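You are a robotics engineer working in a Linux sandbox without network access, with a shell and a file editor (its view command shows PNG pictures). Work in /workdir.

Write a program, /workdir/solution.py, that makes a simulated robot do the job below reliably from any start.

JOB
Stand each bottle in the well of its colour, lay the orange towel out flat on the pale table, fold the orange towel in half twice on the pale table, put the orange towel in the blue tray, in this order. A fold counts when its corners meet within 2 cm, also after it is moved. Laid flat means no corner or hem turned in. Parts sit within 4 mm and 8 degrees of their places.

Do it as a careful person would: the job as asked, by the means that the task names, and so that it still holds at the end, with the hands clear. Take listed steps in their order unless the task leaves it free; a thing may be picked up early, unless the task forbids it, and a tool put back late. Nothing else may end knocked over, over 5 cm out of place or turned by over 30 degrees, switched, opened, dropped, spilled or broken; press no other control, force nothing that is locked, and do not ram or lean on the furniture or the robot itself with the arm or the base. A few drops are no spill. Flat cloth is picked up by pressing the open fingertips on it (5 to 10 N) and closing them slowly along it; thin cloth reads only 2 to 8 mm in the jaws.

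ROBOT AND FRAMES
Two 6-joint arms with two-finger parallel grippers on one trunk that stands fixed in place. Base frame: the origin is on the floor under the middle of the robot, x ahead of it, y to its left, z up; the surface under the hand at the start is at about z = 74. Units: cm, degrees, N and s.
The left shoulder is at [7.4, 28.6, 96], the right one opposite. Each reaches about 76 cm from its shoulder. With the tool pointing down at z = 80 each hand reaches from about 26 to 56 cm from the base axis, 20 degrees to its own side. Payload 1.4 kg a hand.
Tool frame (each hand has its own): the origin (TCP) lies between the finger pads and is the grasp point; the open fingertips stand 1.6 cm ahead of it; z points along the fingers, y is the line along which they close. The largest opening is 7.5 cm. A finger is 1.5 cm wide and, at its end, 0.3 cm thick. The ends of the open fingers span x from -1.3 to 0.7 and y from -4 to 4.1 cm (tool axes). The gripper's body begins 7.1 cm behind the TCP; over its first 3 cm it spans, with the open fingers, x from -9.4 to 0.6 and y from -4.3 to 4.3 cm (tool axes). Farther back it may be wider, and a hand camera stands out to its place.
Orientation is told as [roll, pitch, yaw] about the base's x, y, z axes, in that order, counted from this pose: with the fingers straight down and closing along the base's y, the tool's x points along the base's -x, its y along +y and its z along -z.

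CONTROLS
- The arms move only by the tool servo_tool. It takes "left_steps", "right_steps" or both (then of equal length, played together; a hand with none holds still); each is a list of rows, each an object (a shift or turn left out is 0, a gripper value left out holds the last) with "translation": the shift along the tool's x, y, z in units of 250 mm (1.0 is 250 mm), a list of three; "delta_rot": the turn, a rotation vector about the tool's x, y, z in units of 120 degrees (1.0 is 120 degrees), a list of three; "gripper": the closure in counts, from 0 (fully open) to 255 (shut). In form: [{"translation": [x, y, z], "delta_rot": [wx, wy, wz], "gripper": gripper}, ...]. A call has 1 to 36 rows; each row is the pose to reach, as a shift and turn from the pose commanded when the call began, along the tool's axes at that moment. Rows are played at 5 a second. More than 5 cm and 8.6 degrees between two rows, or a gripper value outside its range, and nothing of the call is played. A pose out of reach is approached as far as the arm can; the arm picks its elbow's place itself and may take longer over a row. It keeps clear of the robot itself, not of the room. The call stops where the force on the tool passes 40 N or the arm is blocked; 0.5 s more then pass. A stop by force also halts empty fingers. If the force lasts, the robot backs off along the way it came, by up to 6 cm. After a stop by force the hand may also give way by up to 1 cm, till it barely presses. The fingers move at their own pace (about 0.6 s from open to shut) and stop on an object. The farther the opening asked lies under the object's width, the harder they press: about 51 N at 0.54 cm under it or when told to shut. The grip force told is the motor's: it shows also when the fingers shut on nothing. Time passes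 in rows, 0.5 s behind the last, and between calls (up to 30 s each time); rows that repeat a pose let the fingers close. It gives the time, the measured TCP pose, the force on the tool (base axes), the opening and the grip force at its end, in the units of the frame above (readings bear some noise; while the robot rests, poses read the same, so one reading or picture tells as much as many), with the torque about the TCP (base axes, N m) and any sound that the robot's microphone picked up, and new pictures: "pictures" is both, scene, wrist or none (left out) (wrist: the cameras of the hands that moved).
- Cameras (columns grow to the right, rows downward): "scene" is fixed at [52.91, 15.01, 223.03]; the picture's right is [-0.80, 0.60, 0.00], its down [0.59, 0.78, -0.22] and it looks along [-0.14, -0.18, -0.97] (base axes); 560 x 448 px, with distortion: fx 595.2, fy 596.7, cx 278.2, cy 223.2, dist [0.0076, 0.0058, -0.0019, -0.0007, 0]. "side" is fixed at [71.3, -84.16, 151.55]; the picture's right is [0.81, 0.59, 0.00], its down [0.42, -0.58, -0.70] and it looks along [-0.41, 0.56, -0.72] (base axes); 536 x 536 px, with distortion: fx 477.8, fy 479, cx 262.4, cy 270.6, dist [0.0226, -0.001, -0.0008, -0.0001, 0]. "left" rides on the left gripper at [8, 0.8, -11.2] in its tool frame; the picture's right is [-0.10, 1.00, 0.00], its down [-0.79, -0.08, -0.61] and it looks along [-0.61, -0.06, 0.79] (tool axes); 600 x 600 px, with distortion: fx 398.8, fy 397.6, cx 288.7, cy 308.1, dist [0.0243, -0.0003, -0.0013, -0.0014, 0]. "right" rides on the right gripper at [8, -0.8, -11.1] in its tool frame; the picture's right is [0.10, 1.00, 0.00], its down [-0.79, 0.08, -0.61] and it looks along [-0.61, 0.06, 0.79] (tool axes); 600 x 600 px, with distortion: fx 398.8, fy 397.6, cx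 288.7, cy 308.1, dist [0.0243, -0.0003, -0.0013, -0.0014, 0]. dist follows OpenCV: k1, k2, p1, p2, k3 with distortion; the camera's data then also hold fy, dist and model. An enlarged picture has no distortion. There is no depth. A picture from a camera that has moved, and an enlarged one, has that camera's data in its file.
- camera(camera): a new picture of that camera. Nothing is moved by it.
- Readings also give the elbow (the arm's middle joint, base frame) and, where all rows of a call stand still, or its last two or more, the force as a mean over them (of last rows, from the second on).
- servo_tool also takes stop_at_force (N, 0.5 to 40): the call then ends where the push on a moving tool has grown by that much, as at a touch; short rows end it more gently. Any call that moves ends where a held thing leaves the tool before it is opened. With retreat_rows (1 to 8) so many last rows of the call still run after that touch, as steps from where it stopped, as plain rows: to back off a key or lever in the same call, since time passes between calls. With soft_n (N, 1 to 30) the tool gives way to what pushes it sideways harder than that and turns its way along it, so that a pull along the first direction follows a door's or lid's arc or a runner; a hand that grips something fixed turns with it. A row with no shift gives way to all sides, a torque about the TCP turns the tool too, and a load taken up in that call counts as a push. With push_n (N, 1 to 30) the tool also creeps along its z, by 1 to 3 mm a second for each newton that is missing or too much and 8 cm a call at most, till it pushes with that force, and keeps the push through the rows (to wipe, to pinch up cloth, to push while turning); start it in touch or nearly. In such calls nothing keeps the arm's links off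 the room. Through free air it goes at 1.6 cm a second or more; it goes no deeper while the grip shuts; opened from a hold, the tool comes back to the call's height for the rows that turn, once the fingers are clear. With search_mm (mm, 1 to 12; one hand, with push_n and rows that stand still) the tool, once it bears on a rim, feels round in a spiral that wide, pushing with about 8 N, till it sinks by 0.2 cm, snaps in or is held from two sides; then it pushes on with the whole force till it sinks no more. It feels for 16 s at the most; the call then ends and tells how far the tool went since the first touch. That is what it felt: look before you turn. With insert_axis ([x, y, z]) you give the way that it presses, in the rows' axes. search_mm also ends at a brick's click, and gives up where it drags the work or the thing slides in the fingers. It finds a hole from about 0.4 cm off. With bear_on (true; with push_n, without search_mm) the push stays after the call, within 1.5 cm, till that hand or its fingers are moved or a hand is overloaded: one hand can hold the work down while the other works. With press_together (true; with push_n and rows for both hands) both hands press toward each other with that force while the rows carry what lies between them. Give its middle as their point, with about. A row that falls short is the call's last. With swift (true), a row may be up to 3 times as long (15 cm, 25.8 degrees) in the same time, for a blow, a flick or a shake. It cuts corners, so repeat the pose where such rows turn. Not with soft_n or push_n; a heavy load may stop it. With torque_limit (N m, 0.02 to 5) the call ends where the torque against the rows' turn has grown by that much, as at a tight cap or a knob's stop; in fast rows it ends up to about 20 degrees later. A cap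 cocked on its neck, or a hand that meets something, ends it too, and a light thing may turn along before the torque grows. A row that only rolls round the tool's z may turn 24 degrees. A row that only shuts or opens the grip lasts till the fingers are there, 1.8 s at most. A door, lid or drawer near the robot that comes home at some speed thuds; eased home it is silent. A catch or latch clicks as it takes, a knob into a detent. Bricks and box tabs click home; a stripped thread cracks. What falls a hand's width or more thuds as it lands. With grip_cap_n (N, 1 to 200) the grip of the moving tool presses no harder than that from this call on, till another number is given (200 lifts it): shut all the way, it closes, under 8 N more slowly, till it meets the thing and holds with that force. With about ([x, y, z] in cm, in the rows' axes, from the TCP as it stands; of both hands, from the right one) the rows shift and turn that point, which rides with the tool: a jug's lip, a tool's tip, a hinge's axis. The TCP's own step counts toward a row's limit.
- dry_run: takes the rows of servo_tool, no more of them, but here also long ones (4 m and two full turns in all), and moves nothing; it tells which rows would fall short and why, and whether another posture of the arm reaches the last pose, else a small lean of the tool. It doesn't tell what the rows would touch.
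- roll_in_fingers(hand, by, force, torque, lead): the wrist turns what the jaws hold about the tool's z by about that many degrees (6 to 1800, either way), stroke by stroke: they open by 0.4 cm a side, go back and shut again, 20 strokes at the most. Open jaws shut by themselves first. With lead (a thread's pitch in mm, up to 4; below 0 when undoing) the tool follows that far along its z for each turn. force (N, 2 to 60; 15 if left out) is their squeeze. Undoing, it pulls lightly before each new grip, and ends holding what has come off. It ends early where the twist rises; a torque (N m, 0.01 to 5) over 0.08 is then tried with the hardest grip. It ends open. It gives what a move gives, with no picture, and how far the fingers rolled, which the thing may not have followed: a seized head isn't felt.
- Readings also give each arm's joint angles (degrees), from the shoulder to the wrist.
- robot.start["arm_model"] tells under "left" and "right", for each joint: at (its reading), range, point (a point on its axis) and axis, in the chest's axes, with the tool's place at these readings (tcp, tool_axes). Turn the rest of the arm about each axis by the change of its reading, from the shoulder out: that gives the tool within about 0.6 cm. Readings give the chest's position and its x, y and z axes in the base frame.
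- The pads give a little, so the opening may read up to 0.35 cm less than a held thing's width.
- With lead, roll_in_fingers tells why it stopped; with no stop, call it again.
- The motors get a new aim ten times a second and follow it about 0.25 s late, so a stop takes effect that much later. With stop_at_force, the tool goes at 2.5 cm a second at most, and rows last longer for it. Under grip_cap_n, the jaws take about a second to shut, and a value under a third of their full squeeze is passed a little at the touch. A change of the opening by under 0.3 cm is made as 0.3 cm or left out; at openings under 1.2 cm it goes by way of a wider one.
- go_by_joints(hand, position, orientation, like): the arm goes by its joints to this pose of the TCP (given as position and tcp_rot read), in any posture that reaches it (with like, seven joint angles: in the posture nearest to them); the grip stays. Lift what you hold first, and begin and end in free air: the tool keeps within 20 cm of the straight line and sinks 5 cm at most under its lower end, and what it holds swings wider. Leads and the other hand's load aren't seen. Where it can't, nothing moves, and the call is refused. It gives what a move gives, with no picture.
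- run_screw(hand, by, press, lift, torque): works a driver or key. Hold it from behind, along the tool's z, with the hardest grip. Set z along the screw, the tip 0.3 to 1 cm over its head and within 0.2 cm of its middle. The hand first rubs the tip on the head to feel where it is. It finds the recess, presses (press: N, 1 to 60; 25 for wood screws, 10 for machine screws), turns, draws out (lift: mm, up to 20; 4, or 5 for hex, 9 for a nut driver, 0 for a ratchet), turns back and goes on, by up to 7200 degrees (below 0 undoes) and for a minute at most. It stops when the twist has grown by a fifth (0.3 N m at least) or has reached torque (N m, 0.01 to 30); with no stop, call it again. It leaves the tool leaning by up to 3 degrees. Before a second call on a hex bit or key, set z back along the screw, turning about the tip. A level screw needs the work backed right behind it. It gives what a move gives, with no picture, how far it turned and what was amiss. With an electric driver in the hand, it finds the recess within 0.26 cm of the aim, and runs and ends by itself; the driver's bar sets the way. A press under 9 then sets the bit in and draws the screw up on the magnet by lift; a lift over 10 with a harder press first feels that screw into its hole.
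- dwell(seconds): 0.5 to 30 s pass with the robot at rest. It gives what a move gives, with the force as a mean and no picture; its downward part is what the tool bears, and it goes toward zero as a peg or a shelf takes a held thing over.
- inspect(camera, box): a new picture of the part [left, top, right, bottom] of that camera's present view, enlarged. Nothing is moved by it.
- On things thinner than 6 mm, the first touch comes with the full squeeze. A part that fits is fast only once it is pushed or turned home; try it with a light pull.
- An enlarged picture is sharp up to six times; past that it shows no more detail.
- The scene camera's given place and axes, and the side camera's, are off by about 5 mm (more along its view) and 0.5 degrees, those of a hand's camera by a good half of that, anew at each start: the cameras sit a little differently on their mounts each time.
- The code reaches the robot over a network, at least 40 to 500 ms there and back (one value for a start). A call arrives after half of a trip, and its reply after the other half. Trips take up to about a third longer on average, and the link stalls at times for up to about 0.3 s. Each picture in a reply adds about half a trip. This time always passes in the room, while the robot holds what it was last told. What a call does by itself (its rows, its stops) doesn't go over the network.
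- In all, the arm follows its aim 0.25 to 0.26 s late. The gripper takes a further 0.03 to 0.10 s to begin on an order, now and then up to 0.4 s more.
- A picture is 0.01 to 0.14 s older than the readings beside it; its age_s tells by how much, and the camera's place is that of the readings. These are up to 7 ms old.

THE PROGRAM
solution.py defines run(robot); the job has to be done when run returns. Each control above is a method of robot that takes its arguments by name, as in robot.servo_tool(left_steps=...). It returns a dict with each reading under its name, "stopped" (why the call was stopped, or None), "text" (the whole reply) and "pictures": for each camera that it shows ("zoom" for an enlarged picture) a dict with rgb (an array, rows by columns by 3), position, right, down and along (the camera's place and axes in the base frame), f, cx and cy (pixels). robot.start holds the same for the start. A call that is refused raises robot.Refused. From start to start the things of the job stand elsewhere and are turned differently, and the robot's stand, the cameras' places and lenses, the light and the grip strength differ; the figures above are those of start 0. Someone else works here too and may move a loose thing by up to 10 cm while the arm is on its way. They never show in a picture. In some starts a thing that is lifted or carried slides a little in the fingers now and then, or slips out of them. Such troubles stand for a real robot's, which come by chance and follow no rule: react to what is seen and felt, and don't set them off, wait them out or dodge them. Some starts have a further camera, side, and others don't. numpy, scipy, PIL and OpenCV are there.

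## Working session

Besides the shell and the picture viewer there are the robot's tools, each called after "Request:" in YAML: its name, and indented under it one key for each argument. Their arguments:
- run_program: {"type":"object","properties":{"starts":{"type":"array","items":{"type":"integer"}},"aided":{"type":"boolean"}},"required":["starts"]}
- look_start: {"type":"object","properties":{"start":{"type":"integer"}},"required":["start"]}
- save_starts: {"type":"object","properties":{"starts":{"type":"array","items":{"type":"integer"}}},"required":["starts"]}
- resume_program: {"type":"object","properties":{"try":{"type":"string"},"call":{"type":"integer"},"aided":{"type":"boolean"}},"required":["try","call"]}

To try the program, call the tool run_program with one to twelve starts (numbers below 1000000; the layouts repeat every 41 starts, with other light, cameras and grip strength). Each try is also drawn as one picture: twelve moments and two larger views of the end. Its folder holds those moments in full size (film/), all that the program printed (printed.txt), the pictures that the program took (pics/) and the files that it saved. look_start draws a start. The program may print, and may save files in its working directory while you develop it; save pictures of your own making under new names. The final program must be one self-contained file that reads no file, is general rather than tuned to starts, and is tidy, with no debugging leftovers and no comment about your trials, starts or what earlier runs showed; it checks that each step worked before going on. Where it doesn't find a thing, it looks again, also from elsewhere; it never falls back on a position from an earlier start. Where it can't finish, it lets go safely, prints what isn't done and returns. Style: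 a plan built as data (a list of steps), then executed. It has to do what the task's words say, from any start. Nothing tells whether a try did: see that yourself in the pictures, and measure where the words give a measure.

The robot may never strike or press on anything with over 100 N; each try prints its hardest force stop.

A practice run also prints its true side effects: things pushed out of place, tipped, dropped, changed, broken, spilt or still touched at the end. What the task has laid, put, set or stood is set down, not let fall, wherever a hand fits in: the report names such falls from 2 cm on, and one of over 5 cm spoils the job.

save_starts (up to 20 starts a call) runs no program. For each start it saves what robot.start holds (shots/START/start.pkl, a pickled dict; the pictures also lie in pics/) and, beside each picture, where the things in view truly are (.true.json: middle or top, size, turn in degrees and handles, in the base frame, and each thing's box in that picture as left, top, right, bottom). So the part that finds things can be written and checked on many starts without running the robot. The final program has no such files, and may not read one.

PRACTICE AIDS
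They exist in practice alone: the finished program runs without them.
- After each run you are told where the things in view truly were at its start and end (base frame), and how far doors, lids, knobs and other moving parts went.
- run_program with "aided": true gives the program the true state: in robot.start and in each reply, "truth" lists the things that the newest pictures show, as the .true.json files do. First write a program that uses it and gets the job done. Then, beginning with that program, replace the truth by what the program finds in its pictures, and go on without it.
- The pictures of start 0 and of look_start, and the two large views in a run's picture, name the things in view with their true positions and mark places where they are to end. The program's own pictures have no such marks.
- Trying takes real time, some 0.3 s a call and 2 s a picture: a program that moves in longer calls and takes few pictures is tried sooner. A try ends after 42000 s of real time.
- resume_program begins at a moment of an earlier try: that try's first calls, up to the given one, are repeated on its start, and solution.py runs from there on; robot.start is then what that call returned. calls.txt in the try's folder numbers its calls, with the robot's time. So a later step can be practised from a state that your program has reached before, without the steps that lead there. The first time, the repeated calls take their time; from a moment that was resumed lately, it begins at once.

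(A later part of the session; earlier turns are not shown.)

View /workdir/viz/a.jpg

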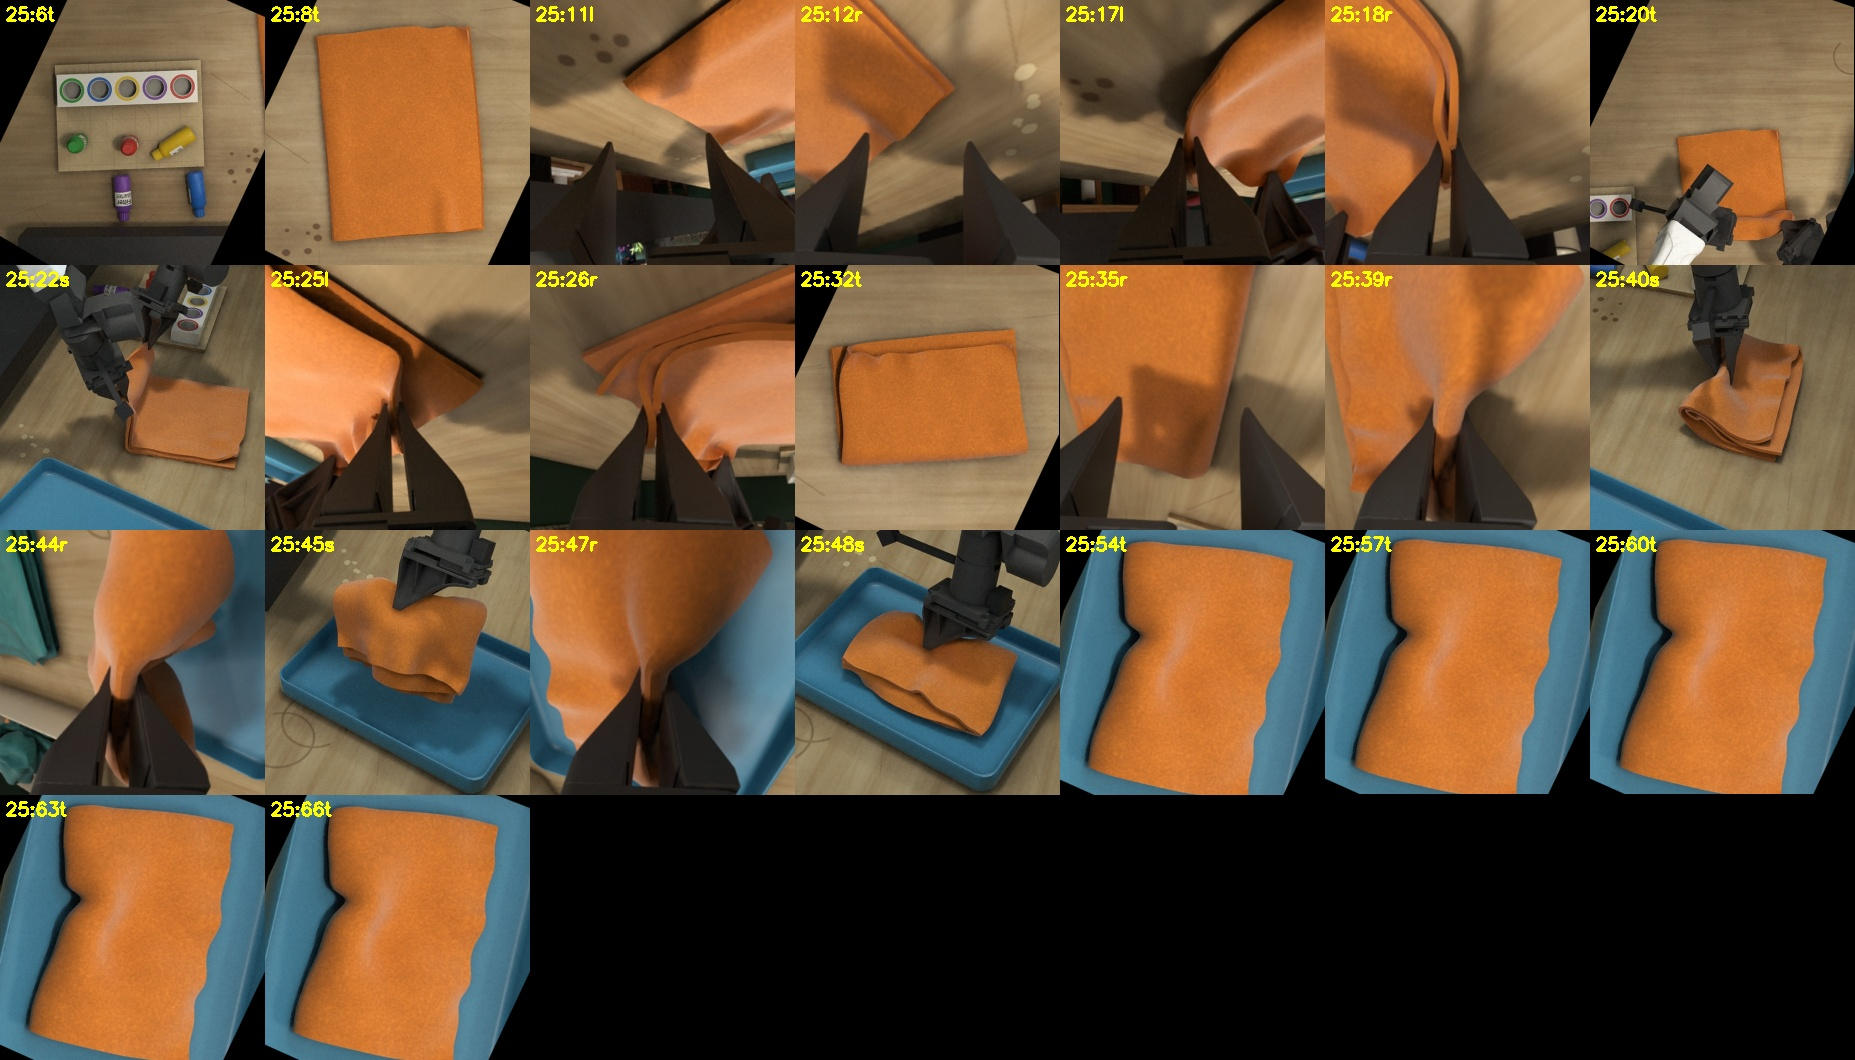

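```bash
cd /workdir && cat src/p9_job.py src/dbg.py src/tt.py src/t18.py src/res.py; cat src/p6_towel_see.py
```

```text
# ---------------------------------------------------------------- the job

# act makes one attempt and looks at its outcome, done judges that outcome, recover makes ready for
# another attempt after a mishap, and needs is the step whose outcome this one builds on.
Step = namedtuple("Step", "name act done recover attempts needs")


def recover_bottles(rig, room):
    if not holds_bottle(rig, room):
        room.held = None
        rig.set_jaws(HANDS, 3.9, grip_cap_n=200)
    survey_bench(rig, room)
    if room.held:
        park_bottle(rig, room)


def recover_towel(rig, room):
    """Lay down whatever cloth the hands still hold, and look at it afresh."""
    hands = holding(rig)
    if hands:
        lane, arms = plan_lane(room.obstacles())[1], rig.arms
        tips = np.array([arms[hand].tip for hand in hands])
        for hand in set(HANDS) - set(hands):
            rig.set_jaws([hand], 5.0)
            raise_hands(rig, room.obstacles(), [hand])
        drop = tips[:, 2].max() - TABLE_Z - 3.5
        with contextlib.suppress(Trouble):
            if drop > 10 and len(hands) == 1:
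                make_way(rig, opposite(hands[0]), room.obstacles())
            way = placed(lane, [10, 0, 0]) - tips.mean(0) if drop > 10 else 0
            carry(rig, [({hand: Pose(at_height(tip + way * along, tip[2] - drop * down), arms[hand].aim.R)
                          for hand, tip in zip(hands, tips)}, 40) for along, down in ((0.7, 0.3), (1, 1))],
                  room.obstacles(but=["tray"]), speed=12)
    rig.set_jaws(HANDS, 5.0)
    survey_towel(rig, room)


def bottle_steps(room):
    return [Step(f"stand the {colour} bottle in its well", partial(seat_bottle, colour=colour),
                 partial(Room.seated, colour=colour), recover_bottles, 6, None)
            for colour in bottle_order(room)]


def towel_steps():
    steps = [Step("make room for the towel", make_room, lambda room: spare_room(room) > 3.6,
                  recover_towel, 2, None)]
    needs = None
    for name, act, done, attempts in [
            ("lay the towel out flat", flatten_towel, lies_flat, 4),
            ("fold the towel in half", partial(fold_towel, layers=1), is_halved, 2),
            ("turn the halved towel", turn_towel, is_turned, 2),
            ("fold the towel in half again", partial(fold_towel, layers=2), is_quartered, 2),
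            ("put the towel in the tray", put_in_tray, is_stowed, 2)]:
        needs = Step(name, act, done, recover_towel, attempts, needs)
        steps.append(needs)
    return steps + [Step("put the tray back", lambda rig, room: push_tray(rig, room, -room.tray_shift),
                         lambda room: abs(room.tray_shift) < 2, recover_towel, 3, None)]


def carry_out(rig, room, step, tries):
    """Attempt a step until it is done, making good the steps that it builds on if need be."""
    while not step.done(room):
        if tries[step.name] >= step.attempts or step.needs and not carry_out(rig, room, step.needs, tries):
            return False
        tries[step.name] += 1
        dbg("STEP", step.name, tries[step.name])  #dbg
        for action in (step.act, step.recover, step.recover, step.recover):
            try:
                action(rig, room)
                break
            except Trouble as trouble:
                print(f"{step.name}: {trouble}")
                dbg("TROUBLE", trouble)  #dbg
    return True


# ---- development only
import pickle, traceback, sys, time
np.set_printoptions(precision=2, suppress=True, linewidth=220)
_LOG = open('log.txt', 'w', buffering=1)
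_S = dict(n=0, t=0, truth={}, views=0, last=None)
def _f(x): return round(float(x), 2) if isinstance(x, (float, np.floating)) else x
def dbg(*a): print('[%d %.0fs]' % (_S['n'], _S['t']), *map(_f, a), file=_LOG)
def dbg_move(rig, hand, goal, reply, options):
    arm = rig.arms[hand]
    dbg('   mv', hand[0], 'tip', arm.tip, 'err', arm.read.p - goal.p, norm(turn_vector(goal.R.T @ arm.read.R)), 'F', arm.force, 'w', arm.opening, options or '', reply['stopped'] or '',
        [l for l in reply['text'].split('\n') if not l.startswith(('left_', 'right_', 'chest', 'time', 'left joints', 'right joints', 'stopped in'))] or '')
def dbg_view(rig, view, name):
    _S['views'] += 1
    view.id = _S['n']
    with open('views.pkl', 'ab') as f:
        pickle.dump(dict(n=_S['n'], name=name, jpg=cv2.imencode('.jpg', view.rgb, [1, 97, cv2.IMWRITE_JPEG_SAMPLING_FACTOR, cv2.IMWRITE_JPEG_SAMPLING_FACTOR_444])[1], K=view.K, pose=tuple(view.pose), balance=view.balance, truth=dict(_S['truth']),
                         tools={h: tuple(a.pose) for h, a in rig.arms.items()}, openings={h: a.opening for h, a in rig.arms.items()}), f)
def dbg_img(name, rgb): cv2.imwrite('d%03d_%s.jpg' % (_S['n'], name), np.ascontiguousarray(rgb[..., ::-1]))
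def truth(name): return _S['truth'].get(name)
def _take_truth(reply):
    for t in reply.get('truth') or []: _S['truth'][t['name']] = t
_call = Rig.call
def _logged(self, control, **k):
    _S['n'] += 1
    reply = _call(self, control, **k)
    _S['t'] = reply.get('time', _S['t']); _S['last'] = reply
    _take_truth(reply)
    return reply
Rig.call = _logged
def save_cal(rig):
    pickle.dump(dict(errors={h: a.errors for h, a in rig.arms.items()}, scene=tuple(rig.scene.pose), balance=rig.balance), open('cal.pkl', 'wb'))
def dbg_bottle(view, mask, pose, room):
    im = view.rgb.copy(); im[morph(mask, cv2.MORPH_GRADIENT, 1) & mask] = (0, 255, 255)
    cv2.polylines(im, [cv2.convexHull(np.round(view.pixel(placed(pose, BOTTLE))).astype(np.int32))], True, (255, 0, 255), 1)
    for w in WELLS: cv2.polylines(im, [np.round(np.clip(view.pixel(placed(room.holder.pose, w + circle(2.125))), -9000, 9000)).astype(np.int32)], True, (0, 0, 0), 1)
    dbg_img('b', im)

def _true_towel():
    t = truth('orange towel')
    if not t: return ''
    c = np.array(t['own_corners'])
    return ('TRUE', c.ravel(), 'top', t['top_z'], 'open', t['lies_open'], 'gaps03,12,01,23', np.array([norm((c[a] - c[b])[:2]) for a, b in ((0, 3), (1, 2), (0, 1), (2, 3))]))
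def dbg_towel(room):
    s = fit_sheet(room.towel)
    dbg('TOWEL area', area_within(room.towel.points), 'at', s.pose.p[:2], bearing(s.pose.R[:, 0]), 'sides', s.sides, 'ragged', s.ragged, 'flaws', [round(c.flaw, 1).item() for c in find_corners(room.towel)])
    dbg('     ', *_true_towel())
PICS = False
def dbg_side(rig, r=24):
    if not PICS or _S.get('side') is False: return
    try:
        if 'side' not in _S: _S['side'] = rig.call('camera', camera='side')['pictures']['side']
        p = np.mean([rig.arms[h].tip for h in holding(rig) or HANDS], axis=0); p[2] = (p[2] + 74) / 2
        v = View.of(_S['side']); px = v.pixel(p + circle(r)); c = px.mean(0); s = max(np.ptp(px, axis=0).max() / 2, 45)
        c = np.clip(c, s, np.array(v.rgb.shape[1::-1]) - s)
        dbg_img('side', rig.call('inspect', camera='side', box=[int(c[0] - s), int(c[1] - s), int(c[0] + s), int(c[1] + s)])['pictures']['zoom']['rgb'])
        dbg('     ', *_true_towel())
    except Trouble: _S['side'] = False
def dbg_hold(rig, side=False):
    if not PICS: return
    for h in holding(rig): rig.hand_view(h)
    if side: dbg_side(rig, 18)
    else: dbg('     ', *_true_towel())
PICS=True
def run(robot):
    _take_truth(robot.start);rig=Rig(robot);room=Room();tries=Counter()
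    calibrate(rig);save_cal(rig)
    survey_bench(rig,room);survey_towel(rig,room)
    print([(s.name,carry_out(rig,room,s,tries)) for s in towel_steps()],tries)
PICS=True
def run(robot):
    rig=resumed_rig(robot);room=Room();tries=Counter()
    survey_bench(rig,room);survey_towel(rig,room)
    print([(s.name,carry_out(rig,room,s,tries)) for s in towel_steps()[5:6]],tries)

import base64
def resumed_rig(robot):
    cal=pickle.loads(base64.b64decode('gASVJQMAAAAAAAB9lCiMBmVycm9yc5R9lCiMBGxlZnSUjBZudW1weS5fY29yZS5tdWx0aWFycmF5lIwMX3JlY29uc3RydWN0lJOUjAVudW1weZSMB25kYXJyYXmUk5RLAIWUQwFilIeUUpQoSwFLEIWUaAeMBWR0eXBllJOUjAJmOJSJiIeUUpQoSwOMATyUTk5OSv////9K/////0sAdJRiiUOAhe4DD54Q6j8A7fcBSRO6v24lMBdiQpe/YstyCYfk2D9OlBE8/bTev1Dr4+Hf5w1AOc1mUnVeor8CCwk7ndXdP96BtG7thuQ/Qwn6Hh6UwD+BKHLJrTvSPwGV/0yF4sa/1HiTuq+Dvr/Z/B29Doa/P1+VG1lzJLa/4mhSMEuCbb+UdJRijAVyaWdodJRoBmgJSwCFlGgLh5RSlChLAUsQhZRoE4lDgAxdyCdKzoI//fnT72HouD8MNWyvUKLCPz2ELhKwfui/eKWgXxJ94j/WzBs1VSzmPx28lc4g+Ka/9GJtRyQ43T/VVXBydTboPwUIx7SFNME/0B6vEAyktb/+dnuxiHfBP47tLVirB8Q/0xUIOt1K4L9tEkwwmhvAv+z5EHJ9Xqi/lHSUYnWMBXNjZW5llGgGaAlLAIWUaAuHlFKUKEsBSwOFlGgTiUMYNq0WKLthRkBRdcuEoxcwQEebJ2CuCmhAlHSUYmgGaAlLAIWUaAuHlFKUKEsBSwNLA4aUaBOJQ0huB4YY/fTsvzI2qYuSYto/RrC7Gvsgu7+fr4yxqD/bPxeudo2HC+w/Pl83SL/VzL8AAAAAAAAAAKscWmQ738+/yqFFtvP97r+UdJRihpSMB2JhbGFuY2WUfZQoaB9oBmgJSwCFlGgLh5RSlChLAUsDhZRoE4lDGJEli2Cui/M/gEjEaB4j8z9V6vpGpWvyP5R0lGJoA2gGaAlLAIWUaAuHlFKUKEsBSwOFlGgTiUMYxkG6Bxbm8j/dQ1EATPvyP8Nuk6UWzPI/lHSUYmgYaAZoCUsAhZRoC4eUUpQoSwFLA4WUaBOJQxgF1OwFVRPyP0aMZvE/DPI/Kc59XG3t8T+UdJRidXUu'))
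    start=dict(robot.dwell(seconds=0.5));start['pictures']={}
    for c in ('left','right','scene'):
        o=robot.camera(camera=c);start['pictures'][c]=o['pictures'][c];_take_truth(o)
    class Proxy:
        def __getattr__(self,k): return start if k=='start' else getattr(robot,k)
    rig=Rig(Proxy());_S['n']=4
    for h,a in rig.arms.items(): a.errors=cal['errors'][h]
    rig.scene.pose=Pose(*cal['scene']);rig.balance=cal['balance'];save_cal(rig)
    return rig
# ---------------------------------------------------------------- seeing the towel

TOWEL_LENGTH, TOWEL_WIDTH, LAYER = 44.8, 29.8, 0.6
# Points of the outline, anticlockwise and a quarter of a cm apart, and which of them are truly
# the towel's edge rather than that of the picture or of an arm.
Outline = namedtuple("Outline", "points sure")
# inward halves the corner; flaw is near 0 where it is square and sharp, with straight sides.
Corner = namedtuple("Corner", "point inward angle flaw")
# Corners and sides run anticlockwise from the near left; ragged is the outline's distance from them.
Sheet = namedtuple("Sheet", "pose corners sides ragged")


def find_towel(view, hidden, height=LAYER):
    """The towel's outline in a view; hidden tells which points of the table cannot be seen."""
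    orange = coloured(view, "orange")
    parts = patches(morph(mask_from_above(view, orange, TABLE), cv2.MORPH_OPEN, 3), 900)
    if not parts:
        raise Trouble("the orange towel is not in sight")
    extent = TABLE.point(np.argwhere(parts[0]))
    grid = Grid(extent.min(0) - 5, extent.max(0) + 5, 0.08)
    mask = morph(mask_from_above(view, orange, grid, TABLE_Z + 0.7 * height), cv2.MORPH_OPEN, 2)
    contours = cv2.findContours(mask.astype(np.uint8), cv2.RETR_EXTERNAL, cv2.CHAIN_APPROX_NONE)[0]
    points = smoothed(grid.point(max(contours, key=cv2.contourArea)[:, 0, ::-1]), 2)
    along = np.r_[0, np.cumsum(norm(np.diff(points, axis=0)))]
    points = np.stack([np.interp(np.arange(0, along[-1], 0.25), along, v) for v in points.T], -1)
    beside = points + 0.7 * unit(np.cross(np.roll(points, -2, 0) - np.roll(points, 2, 0), UP))
    on_wood = minimum_filter1d(sample(wooden(view), view.pixel(beside)), 7, mode="wrap") > 0.9
    return Outline(points, view.shows(points, 4) & (on_wood | ~hidden(points)))


def smoothed(loop, sigma):
    return gaussian_filter1d(loop, sigma, axis=0, mode="wrap")


def area_within(points):
    return np.cross(points, np.roll(points, -1, 0))[:, 2].sum() / 2


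def find_corners(outline):
    """All places where the outline juts out."""
    loop = smoothed(outline.points, 1.2)
    near, middle, far = (np.array([np.roll(loop, -k, 0), np.roll(loop, k, 0)]) for k in (4, 10, 16))
    sides = unit(far - near)
    angle = (bearing(sides[1]) - bearing(sides[0])) % 360
    bent = norm(np.cross(middle - near, sides)).sum(0)
    blunt = norm(np.cross(outline.points - near, sides)).sum(0)
    flaw = ((angle - 88) / 15) ** 2 + (bent / 0.2) ** 2 + (np.maximum(blunt - 0.25, 0) / 0.3) ** 2
    jut = (bearing(middle[1] - loop) - bearing(middle[0] - loop)) % 360
    peaks = ((jut == minimum_filter1d(jut, 21, mode="wrap")) & (jut < 155)
             & minimum_filter1d(outline.sure, 17, mode="wrap"))
    inward = unit(np.cross(UP, middle[0] - middle[1]))
    return [Corner(outline.points[k], inward[k], angle[k], flaw[k]) for k in np.flatnonzero(peaks)]


def edge_between(left, right):
    """A frame in the middle of an edge, with its y toward the left end."""
    return frame(at_height((left + right) / 2, TABLE_Z), bearing(left - right) - 90)


def fit_sheet(outline):
    """The four-sided figure that is nearest to an outline."""
    facing = (cv2.minAreaRect(outline.points[:, :2].astype(np.float32))[2] + 45) % 90 - 45
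    corners = outline.points[(outline.points @ heading(facing + 135 + 90 * np.arange(4)).T).argmax(0)]
    sides = np.roll(corners, -1, 0) - corners
    inside = np.cross(unit(sides), outline.points[:, None] - corners)[..., 2].min(1)
    facing = bearing(sides[1] - sides[3] + np.cross(UP, sides[0] - sides[2]))
    return Sheet(frame(corners.mean(0), facing), corners, norm(sides), abs(inside).max())


def find_far_edge(outline, near, width):
    """The frame of the edge that stays on the table while the one at near is lifted."""
    points = outline.points[outline.sure]
    points = points[local(near, points)[:, 0] > 12]
    if len(points) < 40:
        raise Trouble("the towel's far edge is not in sight")
    guess = Pose(placed(near, [np.percentile(local(near, points)[:, 0], 85), 0, 0]), near.R)
    points = points[local(guess, points)[:, 0] > -9]
    spread = np.array([5, 2, 0, 0, 0, 8])

    def misses(values):
        seen = local(moved(guess, values * spread), points)
        return np.r_[np.maximum(seen[:, 0], abs(seen[:, 1]) - width / 2) / 0.3, values]

    return moved(guess, spread * least_squares(misses, np.zeros(6), loss="soft_l1").x)


def find_crease(outline, far, width, depth):
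    """How much farther than depth a crease lies from the far edge, at its left and right end."""
    x, y = local(far, outline.points[outline.sure])[:, :2].T
    along = (abs(x + depth + 0.7) < 3) & (abs(y) < width / 2 - 2)
    if along.sum() < 16:
        return None

    def misses(line):
        return np.r_[(x + depth + line[0] + line[1] * y)[along] / 0.3, line[1] / 0.02]

    middle, slope = least_squares(misses, [0.7, 0], loss="soft_l1").x
    dbg("crease", along.sum(), middle + slope * width * np.array([0.5, -0.5]))  #dbg
    return middle + slope * width * np.array([0.5, -0.5])
```

```bash
cd /workdir && cat src/p1_base.py
```

```text
"""Stand five bottles in their wells, then flatten, fold and put away a towel.

All lengths are in cm and all angles in degrees, in the robot's base frame.
The arms are first calibrated against the scene camera, using the grain of the table.
run() then builds the plan as a list of steps and carries it out, checking each step.
"""
import contextlib
import itertools
from collections import Counter, namedtuple
from functools import partial

import cv2
import numpy as np
from scipy.ndimage import gaussian_filter1d, minimum_filter1d
from scipy.optimize import least_squares, linear_sum_assignment
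from scipy.spatial.transform import Rotation

TABLE_Z = 74.0
UP = np.array([0.0, 0.0, 1.0])
HANDS = {"left": 1, "right": -1}
FINGERS_DOWN = np.diag([-1.0, 1.0, -1.0])
FULL_OPENING = 7.5
FINGERTIP = np.array([-0.1, 0.0, 1.6])
WRIST = np.array([-4.4, 0.0, -16.63])
UPPER_ARM, FOREARM, FOREARM_BEND, WRIST_LINK = 26.4, 25.224, 13.76, 7.4
JOINT_RANGE = np.array([[-140, 140], [-88, 118], [20, 175], [-88, 88], [-88, 88], [-118, 118]])
# The wrist follows only while it is bent by no more than this beyond the elbow.
WRIST_OVER_ELBOW = 39.0
TRAVEL_Z = 88.0

Pose = namedtuple("Pose", "p R")


class Trouble(Exception):
    """An attempt did not go as planned."""


# ---------------------------------------------------------------- geometry

def turn(axes, degrees):
    return Rotation.from_euler(axes, degrees, degrees=True).as_matrix()


def turn_by(vector):
    turns = Rotation.from_rotvec(np.reshape(vector, (-1, 3)), degrees=True)
    return turns.as_matrix().reshape(*np.shape(vector), 3)


def turn_vector(matrix):
    return Rotation.from_matrix(matrix).as_rotvec(degrees=True)


def norm(v):
    return np.linalg.norm(v, axis=-1)


def unit(v):
    return np.asarray(v, float) / np.maximum(norm(v), 1e-9)[..., None]


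def heading(degrees):
    a = np.radians(degrees)
    return np.stack([np.cos(a), np.sin(a), 0 * a], -1)


def bearing(v):
    return np.degrees(np.arctan2(v[..., 1], v[..., 0]))


def wrapped(degrees):
    return (degrees + 180) % 360 - 180


def at_height(p, z):
    p = np.asarray(p, float)
    return np.stack([p[..., 0], p[..., 1], 0 * p[..., 0] + z], -1)


def attitude(yaw, lean=0.0, side=0.0):
    """Axes of a tool turned by yaw, whose fingers lean toward yaw and to the left of that."""
    yaw, lean, side = np.broadcast_arrays(yaw, lean, side)
    return (turn_by(yaw[..., None] * UP) @ turn_by(np.stack([side, -lean, 0 * yaw], -1))
            @ FINGERS_DOWN)


def yaw_of(R):
    M = R @ FINGERS_DOWN
    return np.degrees(np.arctan2(M[..., 1, 0] - M[..., 0, 1], M[..., 0, 0] + M[..., 1, 1]))


def combinations(*values):
    return np.array(list(itertools.product(*values)), float).T


def tip_pose(tip, R):
    return Pose(np.asarray(tip, float) - R @ FINGERTIP, R)


def frame(origin, facing):
    return Pose(np.asarray(origin, float), turn("z", facing))


def shifted(pose, by):
    return Pose(pose.p + by, pose.R)


def placed(pose, points):
    return pose.p + np.asarray(points, float) @ pose.R.T


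def chosen(poses, index):
    return Pose(poses.p[index], poses.R[index])


def stacked(poses):
    return Pose(*map(np.array, zip(*poses)))


def local(pose, points):
    return (points - pose.p) @ pose.R


def circle(radius, z=0.0, count=24):
    return radius * heading(np.arange(count) * 360 / count) + z * UP


def rectangle(length, width):
    return np.array([[1, 1, 0], [-1, 1, 0], [-1, -1, 0], [1, -1, 0]]) * [length / 2, width / 2, 0]


# ---------------------------------------------------------------- arm model

def shoulder(hand):
    return np.array([6.0, 30.0 * HANDS[hand], 96.0])


def skeleton(hand, q):
    """The elbow, the forearm's end, the wrist's motor and the tool's pose at joint angles q."""
    pitch = q[..., 1] + q[..., 2] + q[..., 3] - 180
    out = heading(q[..., 0])

    def link(length, degrees):
        a = np.radians(degrees)[..., None]
        return length * (np.sin(a) * out + np.cos(a) * UP)

    elbow = shoulder(hand) + 2 * out + link(UPPER_ARM, q[..., 1])
    end = elbow + link(FOREARM, q[..., 1] + q[..., 2] - FOREARM_BEND)
    wrist = end - link(WRIST_LINK, pitch)
    R = (turn_by(q[..., :1] * UP) @ turn_by(np.multiply.outer(pitch, [0, 1, 0]))
         @ turn_by(q[..., 4:5] * [1, 0, 0]) @ turn_by(q[..., 5:] * UP) @ FINGERS_DOWN)
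    return elbow, end, wrist + link(6.3, pitch + 90), Pose(wrist - R @ WRIST, R)


def forward(hand, q):
    return skeleton(hand, np.asarray(q, float))[3]


def inverse(hand, pose):
    """Joint angles for a pose; one that is too far away gives a straight elbow."""
    w = pose.p + pose.R @ WRIST - shoulder(hand)
    swing = bearing(w)
    M = turn_by(-swing[..., None] * UP) @ pose.R @ FINGERS_DOWN
    pitch = np.arctan2(M[..., 0, 2], M[..., 2, 2])
    tilt = -np.arcsin(np.clip(M[..., 1, 2], -1, 1))
    roll = np.arctan2(M[..., 1, 0], M[..., 1, 1])
    r = norm(w[..., :2]) + WRIST_LINK * np.sin(pitch) - 2
    z = w[..., 2] + WRIST_LINK * np.cos(pitch)
    cosine = (r * r + z * z - UPPER_ARM ** 2 - FOREARM ** 2) / (2 * UPPER_ARM * FOREARM)
    bend = np.arccos(np.clip(cosine, -1, 1))
    lift = np.arctan2(r, z) - np.arctan2(FOREARM * np.sin(bend), UPPER_ARM + FOREARM * np.cos(bend))
    bend = bend + np.radians(FOREARM_BEND)
    return np.degrees(np.stack(
        [np.radians(swing), lift, bend, np.pi + pitch - lift - bend, tilt, roll], -1))


def joint_slack(q):
    """Degrees left before the first joint comes to its end; below 0 is out of reach."""
    return np.minimum(np.minimum(q - JOINT_RANGE[:, 0], JOINT_RANGE[:, 1] - q).min(-1),
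                      WRIST_OVER_ELBOW + q[..., 2] - q[..., 3])


def joint_errors(q, errors):
    """True minus read joint angles: six zero offsets, and the sag of four joints."""
    lift, fore, pitch, tilt = np.radians(
        [q[..., 1], q[..., 1] + q[..., 2] - FOREARM_BEND, q[..., 1:4].sum(-1) - 180, q[..., 4]])
    lever = np.sin(fore) - 0.35 * np.sin(pitch)
    load = np.stack([0 * lift, (np.sin(lift) + lever) / 2, lever, -np.sin(pitch),
                     -np.sin(tilt) * np.cos(pitch), 0 * lift], -1)
    return errors[:6] + load * np.r_[0, errors[6:10], 0]


# Six joint offsets, four sags, and the shift and turn of the hand camera on its mount.
USUAL_ERRORS = np.r_[np.zeros(6), 0, 0.45, 0.55, 0.13, np.zeros(6)]
ERROR_SPREAD = np.r_[1.2, 0.7, 0.9, 2, 2, 2, [0.25] * 4, [0.22] * 3, [0.25] * 3]


class Arm:
    """One arm: converts between true poses and those that its motors read and are told."""

    def __init__(self, hand, reading):
        self.hand = hand
        self.errors = USUAL_ERRORS
        self.take(reading)
        self.told = self.read
        view = View.of(reading["pictures"][hand])
        self.mount = Pose(local(self.read, view.pose.p), self.read.R.T @ view.pose.R)
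        self.camera = View(view.rgb, view.K, self.mount)

    def take(self, reading):
        self.read = Pose(np.array(reading[self.hand + "_position"], float),
                         turn("xyz", reading[self.hand + "_tcp_rot"]) @ FINGERS_DOWN)
        self.opening = reading[self.hand + "_grip_width"]
        self.force = np.array(reading[self.hand + "_force"], float)

    def truly(self, pose, errors=None):
        q = inverse(self.hand, pose)
        return forward(self.hand, q + joint_errors(q, self.errors if errors is None else errors))

    def joints_for(self, pose):
        q = inverse(self.hand, pose)
        return q - joint_errors(q, self.errors)

    def slack(self, pose):
        return joint_slack(self.joints_for(pose))

    def command(self, pose):
        """The pose to tell the motors so that the tool truly comes to this one, or nearest."""
        q = self.joints_for(pose)
        bend = max(0, JOINT_RANGE[2, 0] - q[2], (q[3] - q[2] - WRIST_OVER_ELBOW) / 1.5)
        q[1:4] += [-bend / 2, bend, -bend / 2]
        return forward(self.hand, np.clip(q, *(JOINT_RANGE + [0.3, -0.3]).T))

    def camera_pose(self, read, errors):
        tool = self.truly(read, errors)
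        return Pose(tool.p + tool.R @ (self.mount.p + errors[10:13]),
                    tool.R @ turn_by(errors[13:16]) @ self.mount.R)

    @property
    def pose(self):
        return self.truly(self.read)

    @property
    def aim(self):
        return self.truly(self.told)

    @property
    def tip(self):
        return placed(self.pose, FINGERTIP)

    def between(self, a, b, fractions):
        """Poses on the way from a to b: straight where the joints allow it."""
        t = np.asarray(fractions)[:, None]
        line = a.p + t * (b.p - a.p)
        straight = Pose(line, a.R @ turn_by(t * turn_vector(a.R.T @ b.R)))
        qa, qb = inverse(self.hand, a), inverse(self.hand, b)
        swung = forward(self.hand, qa + t * (qb - qa))
        least = min(0.2, joint_slack(qa), joint_slack(qb)) - 0.1
        for way in (straight, Pose(line, swung.R)):
            if joint_slack(inverse(self.hand, way)).min() >= least:
                return way
        return swung


# ---------------------------------------------------------------- pictures

class Grid:
    """A level raster: its rows run along x and its columns along y."""

    def __init__(self, low, high, step):
        self.low, self.step = np.array(low[:2], float), step
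        self.shape = tuple(np.ceil((np.array(high[:2]) - self.low) / step).astype(int))

    @classmethod
    def around(cls, centre, radius, step):
        return cls(np.asarray(centre) - radius, np.asarray(centre) + radius, step)

    def point(self, cells, z=TABLE_Z):
        return at_height(self.low + self.step * np.asarray(cells, float), z)

    def points(self, z=TABLE_Z):
        return self.point(np.moveaxis(np.indices(self.shape), 0, -1), z)

    def corners(self, z=TABLE_Z):
        return self.point(np.array([[0, 0], [0, 1], [1, 1], [1, 0]]) * self.shape, z)

    def pixel(self, points):
        return ((np.asarray(points)[..., :2] - self.low) / self.step)[..., ::-1]


class View:
    """A picture freed of distortion, with the pose of its camera."""

    def __init__(self, rgb, K, pose):
        self.rgb, self.K, self.pose = rgb, K, pose
        self.balance = np.ones(3)

    @classmethod
    def of(cls, picture):
        K = np.array([[picture["f"], 0, picture["cx"]],
                      [0, picture.get("fy", picture["f"]), picture["cy"]], [0, 0, 1]], float)
        rgb = np.ascontiguousarray(picture["rgb"], np.uint8)
        if picture.get("dist") is not None:
            rgb = cv2.undistort(rgb, K, np.array(picture["dist"], float))
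        axes = np.array([picture[k] for k in ("right", "down", "along")], float).T
        return cls(rgb, K, Pose(np.array(picture["position"], float), axes))

    def pixel(self, points):
        seen = local(self.pose, np.asarray(points, float)) @ self.K.T
        return seen[..., :2] / np.maximum(seen[..., 2:], 1e-3)

    def point(self, pixels, z):
        ray = at_height(pixels, 1) @ np.linalg.inv(self.K).T @ self.pose.R.T
        return self.pose.p + ray * (z - self.pose.p[2]) / np.minimum(ray[..., 2:], -1e-3)

    def table_points(self):
        return self.point(np.indices(self.rgb.shape[1::-1]).T, TABLE_Z)

    def shows(self, points, border=0):
        px = self.pixel(points)
        return np.all((px >= border) & (px < np.array(self.rgb.shape[1::-1]) - 1 - border), -1)

    def from_above(self, image, grid, z=TABLE_Z):
        """The image, as it falls on a grid at height z."""
        H = self.K @ self.pose.R.T @ np.c_[[0, grid.step, 0], [grid.step, 0, 0],
                                           grid.point([0, 0], z) - self.pose.p]
        flat = cv2.warpPerspective(image, H, grid.shape[::-1],
                                   flags=cv2.INTER_LINEAR | cv2.WARP_INVERSE_MAP)
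        rows, columns = np.ogrid[:grid.shape[0], :grid.shape[1]]
        flat[H[2, 0] * columns + H[2, 1] * rows + H[2, 2] < 1] = 0
        return flat


def sample(image, pixels):
    pixels = np.asarray(pixels, np.float32)
    flat = pixels.reshape(-1, pixels.shape[-2] if pixels.ndim > 1 else 1, 2)
    values = cv2.remap(np.asarray(image, np.float32), flat, None, cv2.INTER_LINEAR)
    return values.reshape(pixels.shape[:-1] + image.shape[2:])


def blurred(image, sigma):
    return cv2.GaussianBlur(np.asarray(image, np.float32), (0, 0), sigma)


def morph(mask, operation, radius):
    disc = cv2.getStructuringElement(cv2.MORPH_ELLIPSE, (2 * radius + 1,) * 2)
    return cv2.morphologyEx(mask.astype(np.uint8), operation, disc) > 0


def hull_mask(shape, pixels):
    mask = np.zeros(shape[:2], np.uint8)
    corners = np.round(np.clip(pixels, -9000, 9000)).astype(np.int32).reshape(-1, 2)
    return cv2.fillConvexPoly(mask, cv2.convexHull(corners), 1) > 0


def patches(mask, least=1):
    """The connected parts of a mask with at least so many pixels, the largest first."""
    count, labels, stats, _ = cv2.connectedComponentsWithStats(mask.astype(np.uint8))
    areas = stats[:, cv2.CC_STAT_AREA]
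    return [labels == k for k in 1 + np.argsort(-areas[1:count])[:12] if areas[k] >= least]


# ---------------------------------------------------------------- the robot

OUT_OF_REACH = "out of reach"


class Rig:
    """The robot's controls in terms of true poses and calibrated views."""

    def __init__(self, robot):
        self.robot = robot
        self.arms = {hand: Arm(hand, robot.start) for hand in HANDS}
        self.scene = View.of(robot.start["pictures"]["scene"])
        self.balance = {camera: np.ones(3) for camera in ("scene", *HANDS)}

    def call(self, control, **arguments):
        try:
            reply = getattr(self.robot, control)(**arguments)
        except self.robot.Refused as refusal:
            raise Trouble(f"{control} was refused: {refusal}") from None
        for arm in self.arms.values():
            if arm.hand + "_position" in reply:
                arm.take(reply)
        return reply

    def look(self, points):
        """An enlarged scene picture that takes in these points."""
        px = self.scene.pixel(points)
        size = np.array(self.scene.rgb.shape[1::-1])
        span = size * np.clip((np.ptp(px, axis=0) / size).max(), 1 / 6, 1)
        corner = np.clip((px.min(0) + px.max(0) - span) / 2, 0, size - span)
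        if span[0] > 0.9 * size[0]:
            picture = self.call("camera", camera="scene")["pictures"]["scene"]
        else:
            box = [int(v) for v in (*corner, *(corner + span))]
            picture = self.call("inspect", camera="scene", box=box)["pictures"]["zoom"]
        view = View.of(picture)
        view.pose, view.balance = self.scene.pose, self.balance["scene"]
        dbg_view(self, view, "scene")  #dbg
        return view

    def look_around(self, centre, radius):
        return self.look(centre + circle(radius))

    def hand_view(self, hand):
        view = View.of(self.call("camera", camera=hand)["pictures"][hand])
        arm = self.arms[hand]
        view.pose, view.balance = arm.camera_pose(arm.read, arm.errors), self.balance[hand]
        dbg_view(self, view, hand)  #dbg
        return view

    def commands(self, ways, speed):
        """For each hand, the poses to tell it row by row so that it passes its waypoints."""
        rows = {hand: [] for hand in ways}
        now = {hand: self.arms[hand].told for hand in ways}

        def told(hand, goal, count):
            arm = self.arms[hand]
            return arm.between(now[hand], arm.command(goal), np.linspace(0, 1, count + 1))

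        def excess(leg):
            angles = norm(turn_vector(leg.R[:-1].transpose(0, 2, 1) @ leg.R[1:]))
            return max(norm(np.diff(leg.p, axis=0)).max() / min(speed / 5, 4.8), angles.max() / 8.3)

        for goals in zip(*ways.values()):
            count = 12
            for attempt in range(6):
                legs = [told(hand, goal, count) for hand, goal in zip(ways, goals)]
                worst = max(map(excess, legs))
                if attempt and worst <= 1:
                    break
                count = max(1, int(np.ceil(count * worst)))
            for hand, leg in zip(ways, legs):
                rows[hand] += [Pose(p, R) for p, R in zip(leg.p[1:], leg.R[1:])]
                now[hand] = rows[hand][-1]
        return rows

    def steps(self, hand, poses, openings=None):
        origin = self.arms[hand].told
        steps = [{"translation": (local(origin, pose.p) / 25).tolist(),
                  "delta_rot": (turn_vector(origin.R.T @ pose.R) / 120).tolist()} for pose in poses]
        for step, opening in zip(steps, [] if openings is None else openings):
            step["gripper"] = int(round(255 * np.clip(1 - opening / FULL_OPENING, 0, 1)))
        return steps

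    def move(self, ways, speed=23.0, opening=None, rest=0, loaded=False, **options):
        """Lead hands through their waypoints together; gives the reason if that was cut short.

        opening is one width for all rows, or a list of widths for the first rows.
        loaded tells that the hands press or pull, and so may rest away from their aim.
        """
        rows = self.commands(ways, speed)
        count = max(len(next(iter(rows.values()))), np.size(opening)) + rest
        rows = {hand: poses + poses[-1:] * (count - len(poses)) for hand, poses in rows.items()}
        if opening is not None:
            opening = np.pad(np.atleast_1d(opening), (0, count), "edge")
        for first in range(0, count, 36):
            part = slice(first, first + 36)
            widths = None if opening is None else opening[part]
            steps = {hand + "_steps": self.steps(hand, rows[hand][part], widths) for hand in rows}
            reply = self.call("servo_tool", **steps, **options)
            stopped = OUT_OF_REACH if OUT_OF_REACH in reply["text"] else reply["stopped"]
            for hand in rows:
                arm, goal = self.arms[hand], rows[hand][part][-1]
                if norm(arm.read.p - goal.p) > 1.5 and not (stopped or loaded or options):
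                    self.call("dwell", seconds=0.8)
                dbg_move(self, hand, goal, reply, options)  #dbg
                missed = (norm(arm.read.p - goal.p) > 0.45
                          or norm(turn_vector(goal.R.T @ arm.read.R)) > 1.5)
                unturned = norm(turn_vector(goal.R.T @ arm.told.R)) < 1
                if stopped or "push_n" in options or missed and not loaded:
                    arm.told = Pose(arm.read.p, goal.R if options and unturned else arm.read.R)
                else:
                    arm.told = goal
            if stopped:
                return stopped
        return None

    def travel(self, ways, **options):
        """A move that has to run to its end."""
        stopped = self.move(ways, **options)
        if stopped:
            raise Trouble(stopped)

    def go(self, hand, *poses, **options):
        self.travel({hand: poses}, **options)

    def settle(self, hand, goal, tolerance):
        """Make up for what friction and sag leave between a hand and its goal, short of a touch."""
        arm = self.arms[hand]
        for _ in range(4):
            miss, twist = goal.p - arm.pose.p, turn_vector(goal.R @ arm.pose.R.T)
            there = norm(miss * [1, 1, 0.5]) < tolerance and norm(twist) < 12 * tolerance
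            if there or miss[2] < -0.25 and arm.force[2] > 5:
                break
            self.go(hand, Pose(arm.aim.p + 0.8 * miss, turn_by(0.6 * twist) @ arm.aim.R))

    def set_jaws(self, hands, opening, **options):
        return self.move({hand: [self.arms[hand].aim] for hand in hands}, opening=opening,
                         **options)

    def allows(self, hand, poses):
        """Whether the robot's own check finds these poses in reach, one after the other."""
        arm = self.arms[hand]
        steps = self.steps(hand, [arm.command(pose) for pose in poses])
        try:
            text = self.call("dry_run", **{hand + "_steps": steps})["text"]
        except Trouble:
            return False
        dbg("dry run", poses[-1].p, text)  #dbg
        return "fall short" not in text
```

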